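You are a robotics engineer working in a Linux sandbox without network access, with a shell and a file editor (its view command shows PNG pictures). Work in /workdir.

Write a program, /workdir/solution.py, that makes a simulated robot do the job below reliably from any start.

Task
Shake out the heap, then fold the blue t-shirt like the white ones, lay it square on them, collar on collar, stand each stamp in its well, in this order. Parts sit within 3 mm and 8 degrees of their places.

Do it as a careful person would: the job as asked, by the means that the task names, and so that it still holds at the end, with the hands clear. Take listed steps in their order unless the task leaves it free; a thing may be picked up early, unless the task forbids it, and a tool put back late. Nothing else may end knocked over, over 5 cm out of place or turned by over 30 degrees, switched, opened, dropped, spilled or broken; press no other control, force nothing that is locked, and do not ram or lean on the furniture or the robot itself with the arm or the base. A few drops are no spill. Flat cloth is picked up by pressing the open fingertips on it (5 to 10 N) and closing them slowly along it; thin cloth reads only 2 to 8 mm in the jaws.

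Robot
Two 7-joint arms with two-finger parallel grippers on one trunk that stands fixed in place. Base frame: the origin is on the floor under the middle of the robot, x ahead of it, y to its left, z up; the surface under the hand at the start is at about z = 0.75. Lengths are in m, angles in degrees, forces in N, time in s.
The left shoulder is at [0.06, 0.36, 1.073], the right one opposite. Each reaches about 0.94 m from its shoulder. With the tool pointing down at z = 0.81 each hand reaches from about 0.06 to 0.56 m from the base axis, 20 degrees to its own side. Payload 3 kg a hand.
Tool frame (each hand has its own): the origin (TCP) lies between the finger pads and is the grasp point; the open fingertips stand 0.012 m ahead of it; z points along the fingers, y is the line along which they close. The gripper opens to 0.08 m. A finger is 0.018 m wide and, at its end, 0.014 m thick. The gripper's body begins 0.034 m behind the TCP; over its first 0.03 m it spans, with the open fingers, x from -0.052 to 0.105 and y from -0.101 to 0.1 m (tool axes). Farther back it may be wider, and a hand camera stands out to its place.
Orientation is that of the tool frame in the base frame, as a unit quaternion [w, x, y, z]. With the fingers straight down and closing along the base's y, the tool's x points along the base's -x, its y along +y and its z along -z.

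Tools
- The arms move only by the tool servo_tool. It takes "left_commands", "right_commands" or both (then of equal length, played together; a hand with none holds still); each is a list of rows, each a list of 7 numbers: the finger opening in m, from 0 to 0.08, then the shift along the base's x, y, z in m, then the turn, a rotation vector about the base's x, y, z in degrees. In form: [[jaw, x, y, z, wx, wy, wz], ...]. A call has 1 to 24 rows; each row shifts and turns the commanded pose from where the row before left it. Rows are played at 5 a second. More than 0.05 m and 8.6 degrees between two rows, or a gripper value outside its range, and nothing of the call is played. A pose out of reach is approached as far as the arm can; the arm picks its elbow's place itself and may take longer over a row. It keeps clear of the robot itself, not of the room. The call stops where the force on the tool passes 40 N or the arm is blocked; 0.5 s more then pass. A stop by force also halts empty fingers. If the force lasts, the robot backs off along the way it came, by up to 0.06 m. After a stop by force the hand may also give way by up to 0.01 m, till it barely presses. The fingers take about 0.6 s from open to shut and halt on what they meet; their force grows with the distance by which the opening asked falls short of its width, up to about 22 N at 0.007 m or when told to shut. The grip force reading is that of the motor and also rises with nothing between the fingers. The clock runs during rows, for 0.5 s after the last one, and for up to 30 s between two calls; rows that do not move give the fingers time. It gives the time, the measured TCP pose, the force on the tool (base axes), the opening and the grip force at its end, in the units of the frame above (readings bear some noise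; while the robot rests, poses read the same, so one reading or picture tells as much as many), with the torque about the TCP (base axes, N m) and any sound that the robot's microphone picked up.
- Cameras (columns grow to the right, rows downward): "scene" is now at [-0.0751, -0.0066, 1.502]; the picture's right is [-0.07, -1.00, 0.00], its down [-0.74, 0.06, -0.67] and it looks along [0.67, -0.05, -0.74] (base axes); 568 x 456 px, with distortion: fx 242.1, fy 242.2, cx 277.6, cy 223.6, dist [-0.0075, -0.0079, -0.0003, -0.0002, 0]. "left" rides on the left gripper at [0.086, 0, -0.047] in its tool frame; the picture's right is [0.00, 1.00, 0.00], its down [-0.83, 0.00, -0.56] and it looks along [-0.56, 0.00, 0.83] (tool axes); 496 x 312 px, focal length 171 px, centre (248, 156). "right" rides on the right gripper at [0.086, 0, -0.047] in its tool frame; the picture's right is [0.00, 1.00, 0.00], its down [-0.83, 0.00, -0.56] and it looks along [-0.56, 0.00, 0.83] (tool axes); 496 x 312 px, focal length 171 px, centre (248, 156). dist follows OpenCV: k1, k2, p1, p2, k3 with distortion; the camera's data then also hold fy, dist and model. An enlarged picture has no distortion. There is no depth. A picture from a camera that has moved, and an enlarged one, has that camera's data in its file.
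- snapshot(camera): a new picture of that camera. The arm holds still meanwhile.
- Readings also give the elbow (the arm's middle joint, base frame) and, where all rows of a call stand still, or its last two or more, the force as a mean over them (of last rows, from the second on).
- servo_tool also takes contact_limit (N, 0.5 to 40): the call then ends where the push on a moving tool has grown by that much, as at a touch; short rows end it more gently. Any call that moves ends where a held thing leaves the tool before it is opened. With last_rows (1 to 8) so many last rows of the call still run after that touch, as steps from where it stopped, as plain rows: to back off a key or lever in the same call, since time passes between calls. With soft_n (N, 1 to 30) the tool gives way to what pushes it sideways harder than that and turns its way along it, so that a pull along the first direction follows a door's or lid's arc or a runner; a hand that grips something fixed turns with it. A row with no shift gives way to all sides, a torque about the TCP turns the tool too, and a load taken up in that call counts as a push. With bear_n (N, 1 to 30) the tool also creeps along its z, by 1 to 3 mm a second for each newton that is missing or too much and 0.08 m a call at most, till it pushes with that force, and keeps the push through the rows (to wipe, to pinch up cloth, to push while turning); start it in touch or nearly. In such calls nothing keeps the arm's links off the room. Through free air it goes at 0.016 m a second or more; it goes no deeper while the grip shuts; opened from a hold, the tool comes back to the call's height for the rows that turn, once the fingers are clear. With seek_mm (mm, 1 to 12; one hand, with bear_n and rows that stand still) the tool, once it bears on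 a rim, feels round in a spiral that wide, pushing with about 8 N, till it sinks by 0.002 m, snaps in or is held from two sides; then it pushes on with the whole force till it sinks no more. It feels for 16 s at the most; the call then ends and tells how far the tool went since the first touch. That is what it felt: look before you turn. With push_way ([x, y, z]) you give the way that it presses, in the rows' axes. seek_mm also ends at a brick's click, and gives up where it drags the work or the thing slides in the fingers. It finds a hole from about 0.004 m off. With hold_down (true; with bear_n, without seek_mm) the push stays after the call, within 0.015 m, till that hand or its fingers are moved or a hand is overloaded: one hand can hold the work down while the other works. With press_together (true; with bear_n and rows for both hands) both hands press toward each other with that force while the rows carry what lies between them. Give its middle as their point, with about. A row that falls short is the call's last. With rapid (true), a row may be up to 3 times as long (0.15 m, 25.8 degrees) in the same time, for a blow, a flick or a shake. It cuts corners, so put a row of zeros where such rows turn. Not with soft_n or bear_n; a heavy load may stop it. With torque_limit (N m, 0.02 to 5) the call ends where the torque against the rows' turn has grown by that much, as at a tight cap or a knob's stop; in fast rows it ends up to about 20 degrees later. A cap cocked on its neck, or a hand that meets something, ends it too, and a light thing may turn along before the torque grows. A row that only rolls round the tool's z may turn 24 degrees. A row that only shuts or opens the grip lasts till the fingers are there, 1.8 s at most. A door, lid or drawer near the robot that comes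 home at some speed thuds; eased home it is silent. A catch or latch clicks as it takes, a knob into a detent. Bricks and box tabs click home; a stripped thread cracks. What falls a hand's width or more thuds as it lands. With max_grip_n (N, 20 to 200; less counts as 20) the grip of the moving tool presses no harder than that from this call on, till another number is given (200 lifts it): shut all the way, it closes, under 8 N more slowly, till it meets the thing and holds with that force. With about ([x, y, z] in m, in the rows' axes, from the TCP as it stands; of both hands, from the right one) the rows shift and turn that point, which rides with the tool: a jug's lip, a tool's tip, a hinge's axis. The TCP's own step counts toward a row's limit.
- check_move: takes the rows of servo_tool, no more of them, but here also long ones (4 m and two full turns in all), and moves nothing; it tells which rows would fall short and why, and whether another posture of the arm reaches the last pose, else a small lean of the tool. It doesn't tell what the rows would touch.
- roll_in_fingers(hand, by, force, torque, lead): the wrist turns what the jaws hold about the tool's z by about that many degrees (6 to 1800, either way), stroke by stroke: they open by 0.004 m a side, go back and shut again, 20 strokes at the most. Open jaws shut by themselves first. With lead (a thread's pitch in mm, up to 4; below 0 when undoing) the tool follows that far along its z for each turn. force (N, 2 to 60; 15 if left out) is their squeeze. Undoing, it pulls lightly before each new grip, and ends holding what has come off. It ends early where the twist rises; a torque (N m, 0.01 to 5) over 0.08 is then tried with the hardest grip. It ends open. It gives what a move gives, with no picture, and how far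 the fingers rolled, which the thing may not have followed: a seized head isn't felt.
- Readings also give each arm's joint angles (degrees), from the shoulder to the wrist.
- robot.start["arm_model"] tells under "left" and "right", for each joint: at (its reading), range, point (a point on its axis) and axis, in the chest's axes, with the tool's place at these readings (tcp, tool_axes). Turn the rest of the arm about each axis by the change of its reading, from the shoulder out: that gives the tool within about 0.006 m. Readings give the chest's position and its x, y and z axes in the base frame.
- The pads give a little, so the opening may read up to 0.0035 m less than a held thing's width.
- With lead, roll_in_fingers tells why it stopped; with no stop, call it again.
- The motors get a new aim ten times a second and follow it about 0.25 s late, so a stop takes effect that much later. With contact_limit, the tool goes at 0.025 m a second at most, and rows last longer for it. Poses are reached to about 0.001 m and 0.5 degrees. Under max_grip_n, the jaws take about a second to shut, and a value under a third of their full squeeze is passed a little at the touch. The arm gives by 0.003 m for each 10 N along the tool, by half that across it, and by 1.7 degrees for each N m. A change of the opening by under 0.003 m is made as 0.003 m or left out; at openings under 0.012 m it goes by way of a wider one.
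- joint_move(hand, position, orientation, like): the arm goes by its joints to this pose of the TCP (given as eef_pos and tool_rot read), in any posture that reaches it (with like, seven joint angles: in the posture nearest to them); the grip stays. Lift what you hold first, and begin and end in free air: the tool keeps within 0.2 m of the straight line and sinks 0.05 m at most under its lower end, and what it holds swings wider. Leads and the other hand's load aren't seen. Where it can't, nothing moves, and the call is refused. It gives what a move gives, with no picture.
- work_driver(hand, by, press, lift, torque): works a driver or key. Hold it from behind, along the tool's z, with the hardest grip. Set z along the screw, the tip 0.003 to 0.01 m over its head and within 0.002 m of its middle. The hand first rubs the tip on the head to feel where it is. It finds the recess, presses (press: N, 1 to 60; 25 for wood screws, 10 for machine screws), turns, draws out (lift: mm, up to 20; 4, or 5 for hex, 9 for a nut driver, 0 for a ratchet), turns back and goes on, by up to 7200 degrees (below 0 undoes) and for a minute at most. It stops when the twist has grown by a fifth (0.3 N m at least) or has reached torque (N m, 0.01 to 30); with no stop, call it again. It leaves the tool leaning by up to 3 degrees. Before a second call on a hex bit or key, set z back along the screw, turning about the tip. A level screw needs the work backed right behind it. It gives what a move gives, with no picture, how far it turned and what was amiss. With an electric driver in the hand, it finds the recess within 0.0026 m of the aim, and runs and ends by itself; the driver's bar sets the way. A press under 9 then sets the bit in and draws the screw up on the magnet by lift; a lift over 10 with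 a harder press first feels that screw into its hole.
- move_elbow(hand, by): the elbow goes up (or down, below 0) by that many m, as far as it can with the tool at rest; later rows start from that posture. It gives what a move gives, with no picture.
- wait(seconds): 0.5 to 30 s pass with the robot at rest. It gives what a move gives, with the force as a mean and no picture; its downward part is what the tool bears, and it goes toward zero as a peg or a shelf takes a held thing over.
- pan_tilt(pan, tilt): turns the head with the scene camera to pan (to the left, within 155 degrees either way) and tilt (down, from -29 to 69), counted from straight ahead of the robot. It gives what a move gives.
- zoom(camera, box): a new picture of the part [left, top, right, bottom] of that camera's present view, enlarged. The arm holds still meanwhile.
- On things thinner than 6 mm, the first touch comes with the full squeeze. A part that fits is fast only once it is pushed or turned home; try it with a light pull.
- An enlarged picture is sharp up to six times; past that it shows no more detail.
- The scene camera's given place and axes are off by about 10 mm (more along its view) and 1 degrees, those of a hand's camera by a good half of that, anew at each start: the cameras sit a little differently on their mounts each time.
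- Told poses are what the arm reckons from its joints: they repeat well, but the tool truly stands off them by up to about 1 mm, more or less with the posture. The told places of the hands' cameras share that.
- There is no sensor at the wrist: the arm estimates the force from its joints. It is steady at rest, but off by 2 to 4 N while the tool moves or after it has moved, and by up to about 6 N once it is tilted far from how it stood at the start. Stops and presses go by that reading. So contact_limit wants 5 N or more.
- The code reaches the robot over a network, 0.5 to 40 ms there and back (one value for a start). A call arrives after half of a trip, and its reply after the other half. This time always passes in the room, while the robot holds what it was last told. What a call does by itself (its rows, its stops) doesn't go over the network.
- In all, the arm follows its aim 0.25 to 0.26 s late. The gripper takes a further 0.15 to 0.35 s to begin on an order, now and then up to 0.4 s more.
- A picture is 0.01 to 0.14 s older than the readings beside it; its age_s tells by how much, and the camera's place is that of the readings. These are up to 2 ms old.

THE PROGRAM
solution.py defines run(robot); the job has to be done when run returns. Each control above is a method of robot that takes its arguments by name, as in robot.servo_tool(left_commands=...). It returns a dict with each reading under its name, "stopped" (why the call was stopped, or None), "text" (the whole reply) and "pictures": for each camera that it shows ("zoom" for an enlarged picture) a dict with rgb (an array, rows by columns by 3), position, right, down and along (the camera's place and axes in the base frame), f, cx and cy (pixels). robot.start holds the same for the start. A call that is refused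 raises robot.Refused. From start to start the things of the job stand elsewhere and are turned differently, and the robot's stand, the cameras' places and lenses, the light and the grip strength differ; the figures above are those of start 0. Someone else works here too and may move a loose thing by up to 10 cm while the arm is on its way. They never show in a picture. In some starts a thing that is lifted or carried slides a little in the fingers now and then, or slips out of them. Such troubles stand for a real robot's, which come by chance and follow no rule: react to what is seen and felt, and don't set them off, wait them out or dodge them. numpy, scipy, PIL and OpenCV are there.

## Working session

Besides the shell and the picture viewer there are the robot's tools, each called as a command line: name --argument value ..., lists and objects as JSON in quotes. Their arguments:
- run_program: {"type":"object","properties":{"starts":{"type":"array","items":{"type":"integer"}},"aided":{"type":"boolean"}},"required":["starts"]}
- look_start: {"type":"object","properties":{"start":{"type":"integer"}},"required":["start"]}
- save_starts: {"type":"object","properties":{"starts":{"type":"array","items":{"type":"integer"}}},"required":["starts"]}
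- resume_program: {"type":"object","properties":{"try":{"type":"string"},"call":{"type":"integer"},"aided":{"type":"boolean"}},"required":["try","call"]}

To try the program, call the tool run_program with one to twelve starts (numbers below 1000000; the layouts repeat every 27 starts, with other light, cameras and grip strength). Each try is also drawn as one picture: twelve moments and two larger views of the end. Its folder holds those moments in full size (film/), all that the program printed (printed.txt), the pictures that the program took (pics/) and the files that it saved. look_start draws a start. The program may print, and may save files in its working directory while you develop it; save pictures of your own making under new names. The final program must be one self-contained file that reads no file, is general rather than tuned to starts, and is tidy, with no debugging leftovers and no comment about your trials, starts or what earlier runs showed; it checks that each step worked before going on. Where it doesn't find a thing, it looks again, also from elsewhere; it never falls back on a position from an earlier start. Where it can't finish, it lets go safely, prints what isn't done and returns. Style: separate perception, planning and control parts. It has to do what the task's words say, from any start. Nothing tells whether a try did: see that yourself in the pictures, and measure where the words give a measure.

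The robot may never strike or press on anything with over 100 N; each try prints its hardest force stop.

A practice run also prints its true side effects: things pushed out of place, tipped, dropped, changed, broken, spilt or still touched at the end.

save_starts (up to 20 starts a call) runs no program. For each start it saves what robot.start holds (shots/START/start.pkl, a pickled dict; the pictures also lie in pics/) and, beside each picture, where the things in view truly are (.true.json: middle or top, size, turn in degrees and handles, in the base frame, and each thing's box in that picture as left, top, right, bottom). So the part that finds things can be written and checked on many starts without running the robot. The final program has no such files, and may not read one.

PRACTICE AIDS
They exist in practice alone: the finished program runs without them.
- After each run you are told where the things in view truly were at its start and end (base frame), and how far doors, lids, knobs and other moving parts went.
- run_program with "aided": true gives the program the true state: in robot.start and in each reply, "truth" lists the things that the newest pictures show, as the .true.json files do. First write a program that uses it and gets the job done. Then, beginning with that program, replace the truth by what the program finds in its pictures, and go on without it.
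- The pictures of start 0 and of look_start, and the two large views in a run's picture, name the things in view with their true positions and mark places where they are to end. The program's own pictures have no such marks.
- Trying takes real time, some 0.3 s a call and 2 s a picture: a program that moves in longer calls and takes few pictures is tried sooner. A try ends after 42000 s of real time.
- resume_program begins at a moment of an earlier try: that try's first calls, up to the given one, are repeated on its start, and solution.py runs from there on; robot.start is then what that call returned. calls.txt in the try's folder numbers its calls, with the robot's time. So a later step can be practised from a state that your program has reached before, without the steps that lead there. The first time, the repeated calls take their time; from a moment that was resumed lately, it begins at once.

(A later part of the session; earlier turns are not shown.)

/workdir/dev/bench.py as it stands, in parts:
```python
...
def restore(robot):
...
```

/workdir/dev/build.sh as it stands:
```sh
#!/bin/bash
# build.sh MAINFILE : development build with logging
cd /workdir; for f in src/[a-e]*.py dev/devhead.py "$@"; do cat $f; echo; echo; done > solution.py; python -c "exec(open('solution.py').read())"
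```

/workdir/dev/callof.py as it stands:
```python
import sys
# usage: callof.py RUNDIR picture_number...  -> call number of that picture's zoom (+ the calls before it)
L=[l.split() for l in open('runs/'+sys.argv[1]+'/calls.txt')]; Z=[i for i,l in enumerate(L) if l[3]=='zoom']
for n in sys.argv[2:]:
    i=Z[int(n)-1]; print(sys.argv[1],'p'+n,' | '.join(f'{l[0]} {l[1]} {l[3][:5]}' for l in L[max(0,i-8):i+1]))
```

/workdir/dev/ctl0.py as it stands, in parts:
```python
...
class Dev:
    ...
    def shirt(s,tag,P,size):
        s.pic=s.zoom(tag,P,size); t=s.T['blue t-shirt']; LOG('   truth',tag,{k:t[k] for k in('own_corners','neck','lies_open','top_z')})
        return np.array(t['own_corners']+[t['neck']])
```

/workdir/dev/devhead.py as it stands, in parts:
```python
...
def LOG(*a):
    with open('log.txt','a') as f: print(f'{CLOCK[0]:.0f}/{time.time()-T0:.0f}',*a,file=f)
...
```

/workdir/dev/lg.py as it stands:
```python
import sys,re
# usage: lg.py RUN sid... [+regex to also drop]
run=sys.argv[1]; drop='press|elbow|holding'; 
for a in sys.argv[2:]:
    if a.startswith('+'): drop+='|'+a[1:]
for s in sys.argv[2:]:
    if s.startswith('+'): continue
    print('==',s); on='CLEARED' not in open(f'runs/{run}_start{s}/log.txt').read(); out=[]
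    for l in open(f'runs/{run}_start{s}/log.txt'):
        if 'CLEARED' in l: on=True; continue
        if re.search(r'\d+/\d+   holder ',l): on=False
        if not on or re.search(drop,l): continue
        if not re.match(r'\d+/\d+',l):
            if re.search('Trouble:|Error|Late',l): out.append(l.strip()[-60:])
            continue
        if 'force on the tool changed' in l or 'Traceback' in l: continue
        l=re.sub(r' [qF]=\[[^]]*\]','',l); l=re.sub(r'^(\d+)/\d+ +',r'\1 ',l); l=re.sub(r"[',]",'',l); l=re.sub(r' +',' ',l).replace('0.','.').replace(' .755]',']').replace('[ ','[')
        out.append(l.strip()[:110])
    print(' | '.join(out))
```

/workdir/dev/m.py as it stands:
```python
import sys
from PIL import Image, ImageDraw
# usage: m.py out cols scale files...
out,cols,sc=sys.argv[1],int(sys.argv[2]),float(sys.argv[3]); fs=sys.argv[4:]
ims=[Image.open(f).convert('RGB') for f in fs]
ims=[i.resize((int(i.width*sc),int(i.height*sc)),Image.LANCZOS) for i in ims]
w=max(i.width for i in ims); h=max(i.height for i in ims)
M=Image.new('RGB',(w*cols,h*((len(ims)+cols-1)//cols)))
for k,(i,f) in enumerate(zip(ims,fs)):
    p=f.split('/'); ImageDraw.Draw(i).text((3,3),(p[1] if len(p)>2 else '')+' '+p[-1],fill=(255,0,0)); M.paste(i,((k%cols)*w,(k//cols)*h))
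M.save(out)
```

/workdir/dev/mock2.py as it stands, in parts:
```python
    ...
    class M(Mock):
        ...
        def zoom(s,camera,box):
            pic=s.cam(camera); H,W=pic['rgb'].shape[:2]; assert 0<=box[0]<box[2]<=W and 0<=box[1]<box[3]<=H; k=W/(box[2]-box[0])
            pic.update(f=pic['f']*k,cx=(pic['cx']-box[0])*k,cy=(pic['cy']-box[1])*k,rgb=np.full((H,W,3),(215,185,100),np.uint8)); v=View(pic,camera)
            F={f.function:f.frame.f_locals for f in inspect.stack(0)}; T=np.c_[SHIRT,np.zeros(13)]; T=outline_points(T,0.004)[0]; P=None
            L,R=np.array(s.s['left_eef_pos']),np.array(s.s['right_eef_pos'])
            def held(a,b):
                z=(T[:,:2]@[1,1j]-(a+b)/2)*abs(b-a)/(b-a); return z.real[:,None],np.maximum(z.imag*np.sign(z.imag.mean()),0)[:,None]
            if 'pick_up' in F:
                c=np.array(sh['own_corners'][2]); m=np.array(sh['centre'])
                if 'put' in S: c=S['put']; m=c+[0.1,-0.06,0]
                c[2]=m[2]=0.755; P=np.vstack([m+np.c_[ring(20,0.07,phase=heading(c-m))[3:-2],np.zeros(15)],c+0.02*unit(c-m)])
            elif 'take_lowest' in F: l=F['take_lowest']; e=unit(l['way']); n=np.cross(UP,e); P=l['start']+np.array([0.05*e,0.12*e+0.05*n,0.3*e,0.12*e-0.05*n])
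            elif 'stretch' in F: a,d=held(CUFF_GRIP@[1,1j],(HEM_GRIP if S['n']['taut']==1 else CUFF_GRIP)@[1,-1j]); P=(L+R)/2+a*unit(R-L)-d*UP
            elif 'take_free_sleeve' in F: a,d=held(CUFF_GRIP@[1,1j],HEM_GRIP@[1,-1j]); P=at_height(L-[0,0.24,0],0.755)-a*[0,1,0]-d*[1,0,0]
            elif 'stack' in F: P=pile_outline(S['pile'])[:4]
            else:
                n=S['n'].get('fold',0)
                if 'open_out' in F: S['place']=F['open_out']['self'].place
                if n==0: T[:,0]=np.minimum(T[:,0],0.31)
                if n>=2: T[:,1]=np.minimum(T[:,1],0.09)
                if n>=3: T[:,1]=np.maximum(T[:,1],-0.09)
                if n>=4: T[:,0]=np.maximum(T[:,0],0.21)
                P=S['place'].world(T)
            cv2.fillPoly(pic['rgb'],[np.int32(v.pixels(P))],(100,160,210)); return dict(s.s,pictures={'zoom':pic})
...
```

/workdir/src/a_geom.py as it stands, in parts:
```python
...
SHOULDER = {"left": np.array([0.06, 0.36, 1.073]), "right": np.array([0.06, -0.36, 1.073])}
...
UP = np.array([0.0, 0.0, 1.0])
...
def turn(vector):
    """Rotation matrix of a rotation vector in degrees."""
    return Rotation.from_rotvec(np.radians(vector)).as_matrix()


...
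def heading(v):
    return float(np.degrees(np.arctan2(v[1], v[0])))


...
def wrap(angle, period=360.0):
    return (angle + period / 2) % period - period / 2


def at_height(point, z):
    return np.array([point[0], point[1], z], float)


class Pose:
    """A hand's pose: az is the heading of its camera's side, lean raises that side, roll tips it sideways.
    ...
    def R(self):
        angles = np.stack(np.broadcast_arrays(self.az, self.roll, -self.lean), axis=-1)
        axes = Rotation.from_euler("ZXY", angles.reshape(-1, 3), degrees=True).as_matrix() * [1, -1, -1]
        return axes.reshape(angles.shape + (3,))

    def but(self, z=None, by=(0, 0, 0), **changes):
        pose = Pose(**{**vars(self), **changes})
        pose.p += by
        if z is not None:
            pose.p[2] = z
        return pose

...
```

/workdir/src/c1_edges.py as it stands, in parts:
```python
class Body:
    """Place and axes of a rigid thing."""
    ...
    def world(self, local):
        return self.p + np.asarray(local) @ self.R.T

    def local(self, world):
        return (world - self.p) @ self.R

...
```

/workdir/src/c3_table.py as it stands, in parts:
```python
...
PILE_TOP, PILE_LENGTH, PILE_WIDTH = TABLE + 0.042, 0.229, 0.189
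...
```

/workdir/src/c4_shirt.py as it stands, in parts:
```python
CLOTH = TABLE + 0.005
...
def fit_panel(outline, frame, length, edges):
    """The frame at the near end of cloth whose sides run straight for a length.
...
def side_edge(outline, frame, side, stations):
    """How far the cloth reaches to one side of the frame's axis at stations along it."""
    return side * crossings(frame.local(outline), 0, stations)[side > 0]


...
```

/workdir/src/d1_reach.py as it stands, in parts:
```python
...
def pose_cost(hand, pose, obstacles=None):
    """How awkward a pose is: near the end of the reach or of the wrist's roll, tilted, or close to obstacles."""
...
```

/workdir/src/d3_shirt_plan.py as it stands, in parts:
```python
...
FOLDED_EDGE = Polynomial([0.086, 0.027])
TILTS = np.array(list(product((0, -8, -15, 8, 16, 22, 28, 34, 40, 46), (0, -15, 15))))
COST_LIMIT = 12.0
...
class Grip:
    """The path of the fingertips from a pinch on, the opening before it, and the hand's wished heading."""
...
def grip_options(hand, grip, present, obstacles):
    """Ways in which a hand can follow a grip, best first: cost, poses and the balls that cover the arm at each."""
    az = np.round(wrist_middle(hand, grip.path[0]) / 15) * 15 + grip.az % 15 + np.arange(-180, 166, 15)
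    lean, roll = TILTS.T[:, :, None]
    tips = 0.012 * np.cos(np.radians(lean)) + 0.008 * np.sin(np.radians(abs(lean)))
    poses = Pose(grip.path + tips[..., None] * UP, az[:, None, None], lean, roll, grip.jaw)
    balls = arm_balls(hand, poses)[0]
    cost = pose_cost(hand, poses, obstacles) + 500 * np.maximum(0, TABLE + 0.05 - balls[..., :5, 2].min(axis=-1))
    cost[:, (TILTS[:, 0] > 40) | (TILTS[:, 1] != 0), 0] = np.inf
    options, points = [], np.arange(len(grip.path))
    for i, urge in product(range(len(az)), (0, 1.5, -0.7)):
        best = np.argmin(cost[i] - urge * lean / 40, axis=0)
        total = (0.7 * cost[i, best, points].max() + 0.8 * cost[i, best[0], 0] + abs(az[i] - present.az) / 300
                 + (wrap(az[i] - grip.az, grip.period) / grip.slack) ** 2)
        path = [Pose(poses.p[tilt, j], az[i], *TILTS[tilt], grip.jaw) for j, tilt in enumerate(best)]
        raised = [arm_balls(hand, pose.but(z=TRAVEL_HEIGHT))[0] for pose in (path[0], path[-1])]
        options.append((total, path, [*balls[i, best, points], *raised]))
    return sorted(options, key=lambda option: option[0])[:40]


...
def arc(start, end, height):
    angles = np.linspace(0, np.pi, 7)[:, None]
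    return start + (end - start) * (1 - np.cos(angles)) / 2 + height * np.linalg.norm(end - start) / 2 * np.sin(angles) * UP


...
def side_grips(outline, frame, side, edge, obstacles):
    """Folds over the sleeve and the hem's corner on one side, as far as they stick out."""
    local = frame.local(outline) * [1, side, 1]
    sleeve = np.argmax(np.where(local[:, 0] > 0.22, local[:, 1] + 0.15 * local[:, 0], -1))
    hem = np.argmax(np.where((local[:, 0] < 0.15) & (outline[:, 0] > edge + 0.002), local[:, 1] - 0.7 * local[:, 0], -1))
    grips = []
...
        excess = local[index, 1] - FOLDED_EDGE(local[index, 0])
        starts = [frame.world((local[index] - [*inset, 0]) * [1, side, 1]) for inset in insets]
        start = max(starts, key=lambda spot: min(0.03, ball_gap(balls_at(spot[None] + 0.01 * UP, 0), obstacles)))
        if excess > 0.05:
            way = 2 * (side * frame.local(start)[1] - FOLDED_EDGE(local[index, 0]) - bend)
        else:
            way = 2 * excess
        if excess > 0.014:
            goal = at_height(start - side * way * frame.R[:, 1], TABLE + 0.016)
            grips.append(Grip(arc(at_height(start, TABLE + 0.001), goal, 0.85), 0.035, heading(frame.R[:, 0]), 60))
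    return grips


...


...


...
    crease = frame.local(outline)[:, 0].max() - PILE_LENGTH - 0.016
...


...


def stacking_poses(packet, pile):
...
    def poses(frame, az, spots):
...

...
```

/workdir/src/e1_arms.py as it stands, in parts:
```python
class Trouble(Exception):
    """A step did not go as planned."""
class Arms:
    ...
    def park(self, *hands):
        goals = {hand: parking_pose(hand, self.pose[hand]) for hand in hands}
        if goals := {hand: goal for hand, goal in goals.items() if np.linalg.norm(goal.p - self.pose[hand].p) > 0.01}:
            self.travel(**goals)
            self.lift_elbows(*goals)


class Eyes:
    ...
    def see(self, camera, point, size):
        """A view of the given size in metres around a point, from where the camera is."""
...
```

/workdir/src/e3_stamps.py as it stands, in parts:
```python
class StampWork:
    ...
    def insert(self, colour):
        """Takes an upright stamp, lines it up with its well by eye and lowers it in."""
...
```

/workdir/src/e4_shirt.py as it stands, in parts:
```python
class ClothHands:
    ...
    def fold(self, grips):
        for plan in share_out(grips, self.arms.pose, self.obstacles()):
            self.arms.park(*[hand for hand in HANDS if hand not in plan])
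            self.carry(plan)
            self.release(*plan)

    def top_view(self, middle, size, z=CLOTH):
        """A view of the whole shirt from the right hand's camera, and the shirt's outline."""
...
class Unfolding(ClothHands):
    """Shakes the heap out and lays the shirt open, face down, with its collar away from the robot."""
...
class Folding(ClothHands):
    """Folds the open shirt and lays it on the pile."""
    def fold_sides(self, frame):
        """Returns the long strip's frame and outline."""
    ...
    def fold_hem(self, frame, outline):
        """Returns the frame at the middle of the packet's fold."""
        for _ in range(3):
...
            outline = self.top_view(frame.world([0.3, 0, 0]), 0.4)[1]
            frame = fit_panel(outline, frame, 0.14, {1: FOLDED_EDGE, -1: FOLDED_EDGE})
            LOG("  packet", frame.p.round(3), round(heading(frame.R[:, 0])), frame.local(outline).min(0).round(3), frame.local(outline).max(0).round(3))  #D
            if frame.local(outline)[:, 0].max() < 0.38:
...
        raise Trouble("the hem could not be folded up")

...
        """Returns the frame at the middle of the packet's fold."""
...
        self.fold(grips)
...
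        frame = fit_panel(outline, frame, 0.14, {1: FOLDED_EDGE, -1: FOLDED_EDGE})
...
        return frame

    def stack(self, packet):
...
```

View /workdir/v/a.png

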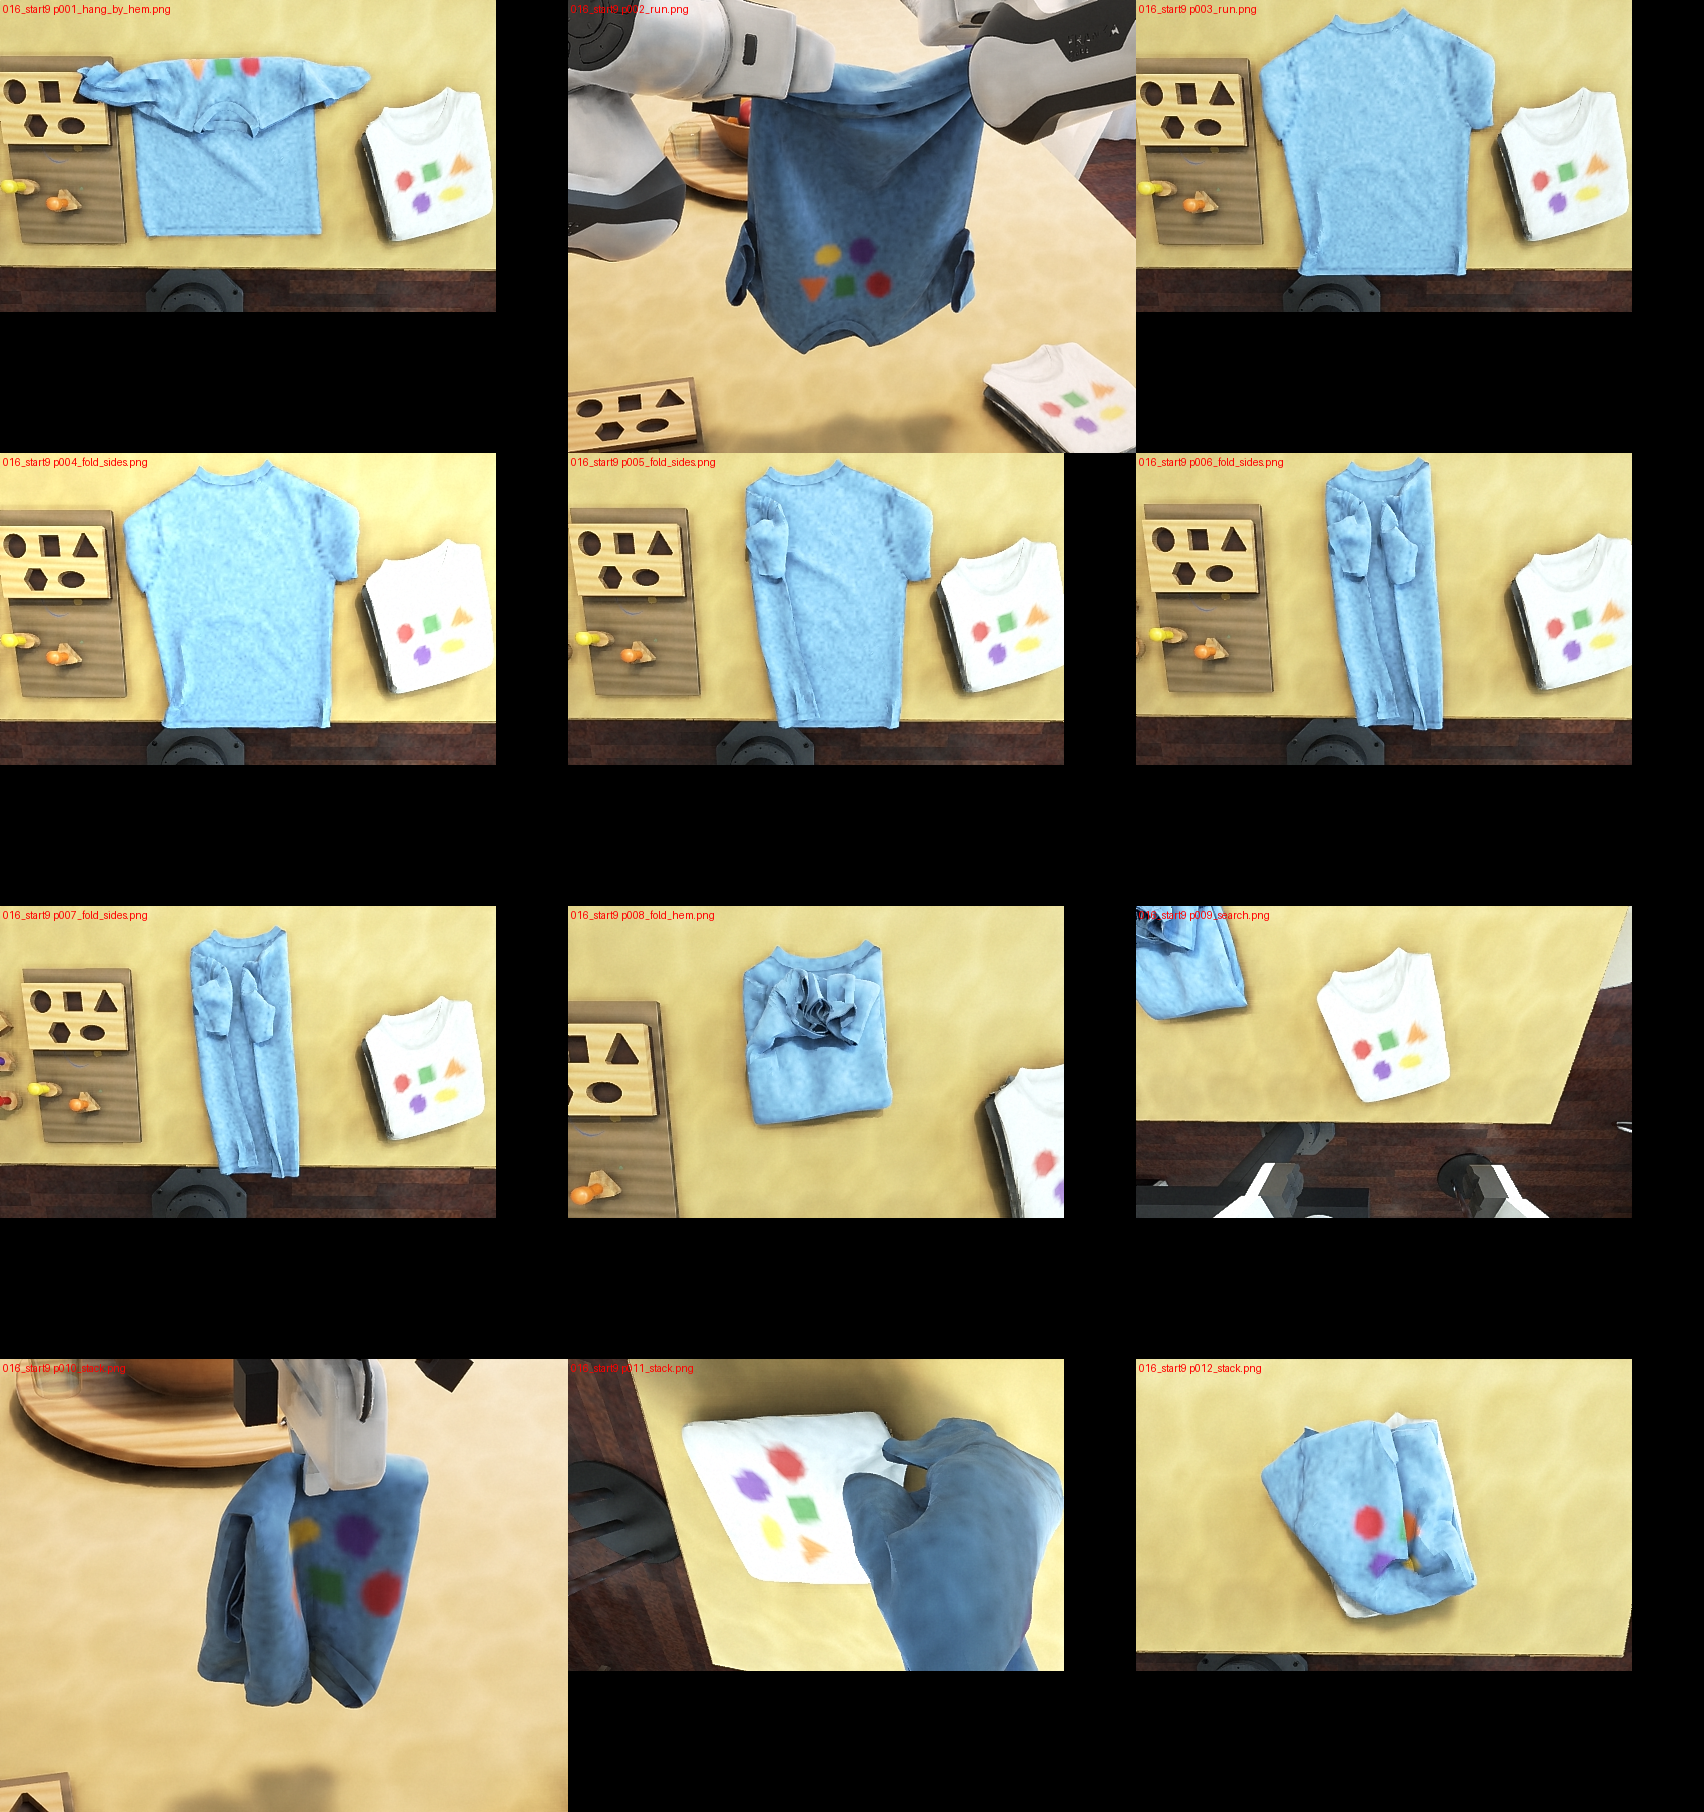

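```bash
cd /workdir
python dev/callof.py 016_start9 3 7 8; python - <<'E'
import sys; sys.path.insert(0,'dev'); from ed import *
f='src/d3_shirt_plan.py'
rep(f,"(0, 8, 16, 22, 28, 34, 40, 46)","(0, -8, -15, 8, 16, 22, 28, 34, 40, 46)")
rep(f,"0.008 * np.sin(np.radians(lean))","0.008 * np.sin(np.radians(abs(lean)))")
rep(f,"(0, 1.5)):","(0, 1.5, -0.7)):"); rep(f,"[:24]","[:40]")
rep(f,"for index, insets in ((sleeve, ((0.003, 0.022), (-0.005, 0.038), (-0.015, 0.054))), (hem, ((-0.018, 0.014),))):",
 "for index, bend, insets in ((sleeve, 0.01, ((0.003, 0.022), (-0.005, 0.038), (-0.015, 0.054))), (hem, 0.022, ((-0.018, 0.014),))):")
rep(f,"FOLDED_EDGE(local[index, 0]) - 0.01)","FOLDED_EDGE(local[index, 0]) - bend)")
sub(f,'def hem_grip',None,'''def end_grips(outline, frame, spots, jaw):
    """Both corners at the near end of a panel follow spots (along the frame's axis, up)."""
    sides = [side * (side_edge(outline, frame, side, np.array([0.03]))[0] - 0.016) for side in (1, -1)]
    return [Grip(frame.world([[x, y, z] for x, z in spots]), jaw, heading(frame.R[:, 1]), 90) for y in sides]


def left_reach(frame):
    """How far along a frame's axis the left hand can well hold the left side of the folded shirt."""
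    along, across, _ = frame.local(SHOULDER["left"])
    return along + np.sqrt(0.84 ** 2 - (across - 0.06) ** 2)


def hem_grips(outline, frame, edge):
    """Folds the lower part of the long strip up toward the collar, after drawing the strip within reach."""
    crease = frame.local(outline)[:, 0].max() - PILE_LENGTH - 0.016
    start = max(0.016, edge + 0.02 - frame.p[0])
    back = max(0, 2 * crease - start - left_reach(frame))
    over = arc(np.array([start - back, 0, 0.02]), np.array([2 * crease - start - back, 0, 0.03]), 0.7)
    return end_grips(outline, frame, [(start, -0.001), *over[:, ::2]], 0.032)


def turning_grips(outline, frame, edge):
    """Takes the packet by the corners of its fold and lays it over, face up."""
    end = max(min(0.38, left_reach(frame)), edge + 0.27 - frame.p[0])
    spots = [(0.016, 0.008), (0.04, 0.1), (0.1, 0.2), (0.11, 0.27), (end - 0.26, 0.27), (end - 0.245, 0.215), (end - 0.17, 0.17),
             (end - 0.08, 0.1), (end, 0.03)]
    return end_grips(outline, frame, spots, 0.04)


def stacking_poses(packet, pile):
    """The right hand's poses that take the packet by its fold, hang it up, turn it round and draw it onto the pile."""
    def poses(frame, az, spots):
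        upright = [Pose(frame.world([x, 0, z]), az + wrap(heading(frame.R[:, 0]), 180), jaw=0) for x, z in spots]
        return [min((pose.but(roll=roll) for roll in range(-42, 43, 6)), key=lambda q: pose_cost("right", q)) for pose in upright]

    return (poses(packet, -90, ((0.016, 0.016), (0.035, 0.09), (0.08, 0.19), (0.1, 0.29))),
            poses(pile, -270, ((0.2, 0.25), (0.19, 0.16), (0.12, 0.115), (0.0, 0.06), (-0.096, 0.026))))
''')
f='src/e4_shirt.py'
rep(f,"self.fold([hem_grip(outline, frame, self.table.edge)])","self.fold(hem_grips(outline, frame, self.table.edge))")
rep(f,"                return frame\n        raise Trouble(\"the hem could not be folded up\")\n",'''                return frame, outline
        raise Trouble("the hem could not be folded up")

    def turn_over(self, frame, outline):
        """Returns the frame at the middle of the packet's fold."""
        grips = turning_grips(outline, frame, self.table.edge)
        self.fold(grips)
        frame = Body(at_height((grips[0].path[-1] + grips[1].path[-1]) / 2, CLOTH), turn(180 * UP) @ frame.R)
        outline = self.top_view(frame.world([0.1, 0, 0]), 0.4)[1]
        frame = fit_panel(outline, frame, 0.14, {1: FOLDED_EDGE, -1: FOLDED_EDGE})
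        LOG("  turned", frame.p.round(3), round(heading(frame.R[:, 0])), frame.local(outline).min(0).round(3), frame.local(outline).max(0).round(3), TRUTH.get("blue t-shirt", {}).get("top_z"))  #D
        return frame
''')
E
cat > dev/b2.py <<'E'
def run(robot):
    try:
        t=restore(robot); U=Unfolding(t); F=Folding(t)
        F.stack(F.turn_over(*F.fold_hem(*F.fold_sides(U.place)))); LOG('STACKED'); t.arms.park('right'); t.eyes.see('scene',t.pile.p,0.3)
    except Exception: LOG(traceback.format_exc()[-700:])
E
cat > dev/mockb.py <<'E'
# dry run of a bench main: patches mock2
s=open('/workdir/dev/mock2.py').read()
s=s.replace("if 'open_out' in F: S['place']=F['open_out']['self'].place","S['place']=F['run']['U'].place; S['pile']=F['run']['t'].pile").replace("if n==0: T[:,0]","if 'hang_by_hem' in F: T[:,0]").replace("n>=2:","n>=1:").replace("n>=3:","n>=2:").replace("n>=4:","n>=3:")
s=s.replace("                P=S['place'].world(T)","                P=S['place'].world(T) if n<4 else F['turn_over']['frame'].world(T-[0.22,0,0])")
exec(s)
E
dev/build.sh dev/bench.py dev/b2.py; python dev/mockb.py 25 16 9; cut -c1-170 /tmp/mock/log.txt | grep -v -e press -e elbow -e carried| tail -12
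```

```text
016_start9 p3 3 0.1 snaps | 4 2.4 servo | 5 2.5 zoom | 6 2.6 check | 7 4.9 servo | 8 5.0 zoom | 9 5.1 check | 10 7.2 servo | 11 7.3 zoom
016_start9 p7 14 9.4 zoom | 15 9.5 check | 16 10.8 servo | 17 10.9 zoom | 18 11.0 check | 19 12.9 servo | 20 12.9 zoom | 21 15.5 servo | 22 15.5 zoom
016_start9 p8 17 10.9 zoom | 18 11.0 check | 19 12.9 servo | 20 12.9 zoom | 21 15.5 servo | 22 15.5 zoom | 23 15.7 check | 24 18.1 servo | 25 18.2 zoom
25 93.6 50 2 {'travel/park/top_view/fold_sides': [0.034, 0.199, 39.373]}
16 87.0 50 2 {'travel/press/carry/stack': [0.429, -0.006, 101.926], 'press/carry/stack': [0.439, -0.01, 101.926], 'carry/stack': [0.439, -0.01, 101.926]}
9 90.2 50 2 
90/6 *F.fold_sides(U.place)))); LOG('STACKED'); t.arms.park('right'); t.eyes.see('scene',t.pile.p,0.3)
                                                                                                     ~~~~~~~~~~^^^^^^^^^^^^^^^^^^^^^^
  File "/workdir/solution.py", line 1214, in see
    picture = self.arms.call("zoom", camera=camera, box=box)["pictures"]["zoom"]
              ~~~~~~~~~~~~~~^^^^^^^^^^^^^^^^^^^^^^^^^^^^^^^^
  File "/workdir/solution.py", line 1807, in call
    r=_call(self,name,**k); CLOCK[0]=self.state['time_s']; return r
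  File "/workdir/solution.py", line 1097, in call
    reply = getattr(self.robot, name)(**arguments)
  File "<string>", line 44, in zoom
KeyError: 'turn_over'
```

```bash
cd /workdir; grep -e plan -e packet -e turned /tmp/mock/log.txt | cut -c1-170; cat > dev/callof.py <<'E'
import sys,glob
# usage: callof.py RUNDIR picture_number...  -> call number of that picture's zoom (+ the calls before it)
L=[l.split() for l in open('runs/'+sys.argv[1]+'/calls.txt')]; Z=[i for i,l in enumerate(L) if l[3]=='zoom'][-len(glob.glob('runs/'+sys.argv[1]+'/p*.pkl')):]
for n in sys.argv[2:]:
    i=Z[int(n)-1]; print(sys.argv[1],'p'+n,' | '.join(f'{l[0]} {l[1]} {l[3][:5]}' for l in L[max(0,i-4):i+1]))
E
python dev/callof.py 016_start9 3 7 8; grep -e press runs/016_start9/log.txt | cut -c1-130
```

```text
5/1     plan 1.7 {'r': (-45, [0, 0, 0, 0, 0, 0, 0]), 'l': (165, [-15, -15, -15, -15, -15, -15, -15])}
19/2     plan 1.9 {'r': (0, [-8, 0, 0, 0, 0, 0, 0]), 'l': (-30, [28, 28, 28, 28, 28, 28, 28])}
35/4     plan 1.4 {'l': (75, [-15, -15, -15, -15, -15, -15, -15, -15]), 'r': (-60, [-15, -15, -15, -15, -15, -15, -15, -15])}
50/4   packet [ 0.629 -0.235  0.755] 0 [-0.    -0.092  0.   ] [0.216 0.091 0.   ]
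50/5     plan 2.1 {'l': (-45, [28, 28, 28, 28, 28, 28, 28, 28, 28]), 'r': (-90, [0, 0, 0, 0, 0, 0, 0, 0, 0])}
68/6   turned [ 0.718 -0.23   0.755] -180 [-0.    -0.091  0.   ] [0.217 0.092 0.   ] 0.858
016_start9 p3 202 227.0 servo | 203 229.7 servo | 204 229.8 check | 205 231.3 servo | 206 231.3 zoom
016_start9 p7 227 277.9 servo | 228 277.9 zoom | 229 278.1 check | 230 279.1 servo | 231 279.1 zoom
016_start9 p8 235 292.2 servo | 236 298.1 servo | 237 298.3 check | 238 299.8 servo | 239 299.9 zoom
210/68     press {'l': ([0.5062, -0.071, 0.765], 3.5), 'r': ([0.5116, -0.3565, 0.7648], 1.8)}
211/87     press {'l': ([0.5063, -0.0711, 0.7648], 4.2), 'r': ([0.5117, -0.3566, 0.7645], 4.9)}
240/512     press {'r': ([0.7577, -0.0561, 0.765], 2.2), 'l': ([0.4425, -0.0917, 0.767], 1.5)}
240/524     press {'r': ([0.7577, -0.0563, 0.7647], 5.4), 'l': ([0.4425, -0.0917, 0.7667], 4.6)}
262/768     press {'r': ([0.7686, -0.3931, 0.7658], 3.0), 'l': ([0.4402, -0.3663, 0.7671], 1.1)}
263/782     press {'r': ([0.7689, -0.3931, 0.7655], 5.4), 'l': ([0.4405, -0.3666, 0.7668], 6.0)}
283/1047     press {'r': ([0.4365, -0.2482, 0.7684], 2.7)}
284/1060     press {'r': ([0.4368, -0.2482, 0.7678], 7.8)}
307/1469     press {'r': ([0.6578, -0.2179, 0.7711], 1.5)}
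308/1489     press {'r': ([0.6578, -0.2178, 0.7701], 2.3)}
308/1509     press {'r': ([0.6579, -0.2179, 0.7694], 5.0)}
```

```bash
cd /workdir; python - <<'E'
import sys; sys.path.insert(0,'dev'); from ed import *
rep('src/d3_shirt_plan.py',"balls[..., :5, 2].min(axis=-1))\n","balls[..., :5, 2].min(axis=-1))\n    cost += np.maximum(0, -lean) / 30\n")
rep('src/d3_shirt_plan.py',"(0, 1.5, -0.7)","(0, 1.5, -2.1)")
E
dev/build.sh dev/bench.py dev/b2.py; python dev/mockb.py 9;  grep -e plan /tmp/mock/log.txt | cut -c1-170
```

```text
9 90.6 50 2 
5/1     plan 2.0 {'r': (-45, [0, 0, 0, 0, 0, 0, 0]), 'l': (0, [28, 28, 28, 28, 28, 28, 28])}
20/3     plan 1.7 {'r': (0, [0, 0, 0, 0, 0, 0, 0]), 'l': (-30, [28, 28, 28, 28, 28, 28, 28])}
35/4     plan 2.6 {'l': (-45, [28, 28, 28, 28, 28, 28, 28, 28]), 'r': (-75, [-15, -15, -15, -15, -15, -15, -15, -15])}
50/5     plan 1.9 {'l': (-45, [28, 28, 28, 28, 28, 28, 28, 28, 28]), 'r': (-90, [0, 0, 0, 0, 0, 0, 0, 0, 0])}
```

resume_program --try "016_start9" --call 205 --aided true

```text
start 9: the program ran to its end; ended at 346 s after 67 calls; force stops 0; side effects: none; picture: runs/017_start9/film.png
truly, at the start (base frame, m): blue t-shirt middle [0.645, -0.288, 0.782], its own corners (two of the hem, then the upper outer ends) [[0.73, -0.273, 0.752], [0.654, -0.293, 0.751], [0.597, -0.19, 0.751], [0.702, -0.362, 0.751]], the middle of its top edge [0.556, -0.261, 0.752], 20% lying open; stamp holder middle [0.696, 0.076, 0.768], turned -90.0 degrees; round stamp middle [0.551, -0.078, 0.765], turned 3.0 degrees; square stamp middle [0.47, -0.13, 0.775], turned 107.0 degrees; triangular stamp middle [0.55, 0.075, 0.784], turned -80.0 degrees; hexagonal stamp middle [0.5, 0.015, 0.784], turned 89.0 degrees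; oval stamp middle [0.572, 0.144, 0.784], turned 83.0 degrees; stamp board middle [0.626, 0.076, 0.754], turned -90.0 degrees; folded white t-shirt middle [0.613, -0.533, 0.781], turned -68.0 degrees; folded white t-shirt middle [0.615, -0.54, 0.76], turned -71.0 degrees
truly, at the end (base frame, m): blue t-shirt middle [0.613, -0.541, 0.807], its own corners (two of the hem, then the upper outer ends) [[0.689, -0.508, 0.794], [0.701, -0.54, 0.797], [0.714, -0.586, 0.782], [0.644, -0.417, 0.751]], the middle of its top edge [0.721, -0.574, 0.818], 27% lying open; stamp holder middle [0.696, 0.076, 0.768], turned -90.0 degrees; round stamp middle [0.551, 0.225, 0.776], turned -14.0 degrees; square stamp middle [0.69, 0.226, 0.776], turned 120.0 degrees; triangular stamp middle [0.55, 0.075, 0.784], turned -80.0 degrees; hexagonal stamp middle [0.623, 0.226, 0.776], turned 89.0 degrees; oval stamp middle [0.572, 0.144, 0.784], turned 83.0 degrees; folded white t-shirt middle [0.579, -0.55, 0.781], turned -73.0 degrees; folded white t-shirt middle [0.609, -0.542, 0.76], turned -72.0 degrees
```

```bash
cd /workdir; python dev/lg.py 017 9; python dev/m.py v/a.png 3 1 runs/017_start9/p0*.png
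```

```text
== 9
231 bench 9 l [.45 .48 1.081] w=.08 | r [.512 -.241 1.175] w=.0794 | 231 place [.42 -.24] edge .42 | 233 side 1 [.417 -.247] 5 [166. 147. 151. 157. 169. 184. 163.] 2 | 233 plan 1.5 {r: (35 [16 0 0 0 0 0 0]) l: (5 [28 28 28 28 28 28 28])} | 247 carried {r: .0038 l: .0026} | 255 side 1 [.415 -.227] 0 [85. 92. 96. 97. 91. 86. 85.] 0 | 255 side -1 [.414 -.227] 1 [157. 158. 157. 159. 196. 194. 17.] 2 | 255 plan 1.0 {r: (1 [0 0 0 0 0 0 0]) l: (-14 [28 28 28 28 28 28 28])} | 268 carried {r: .0051 l: .0029} | 274 side -1 [.411 -.249] 5 [78. 85. 91. 92. 93. 101. 103.] 0 | 274 plan 3.1 {l: (-43 [28 28 28 28 28 28 28 28]) r: (-88 [-15 -15 -15 -15 -15 -15 -15 -15])} | 290 carried {l: .0035 r: .0022} | 297 packet [.571 -.236] 0 [-.003 -.091 . ] [.217 .096 . ] | 297 plan 1.8 {l: (-45 [28 28 28 28 28 28 28 28 28]) r: (-90 [0 0 0 0 0 0 0 0 0])} | 314 carried {l: .0042 r: .0054} | 320 turned [.758 -.25] 166 [-.002 -.1 . ] [.244 .112 . ] .8 | 331 carried {r: .0032} | 335 pile while hanging [.0264 .0106 . ] | 339 set l [.45 .48 1.079] w=.0797 | r [.499 -.582 .818] w=.0032 | 345 stacked [-.107 -.103 .01 ] [.137 .125 .01 ] .836 | 345 STACKED
```

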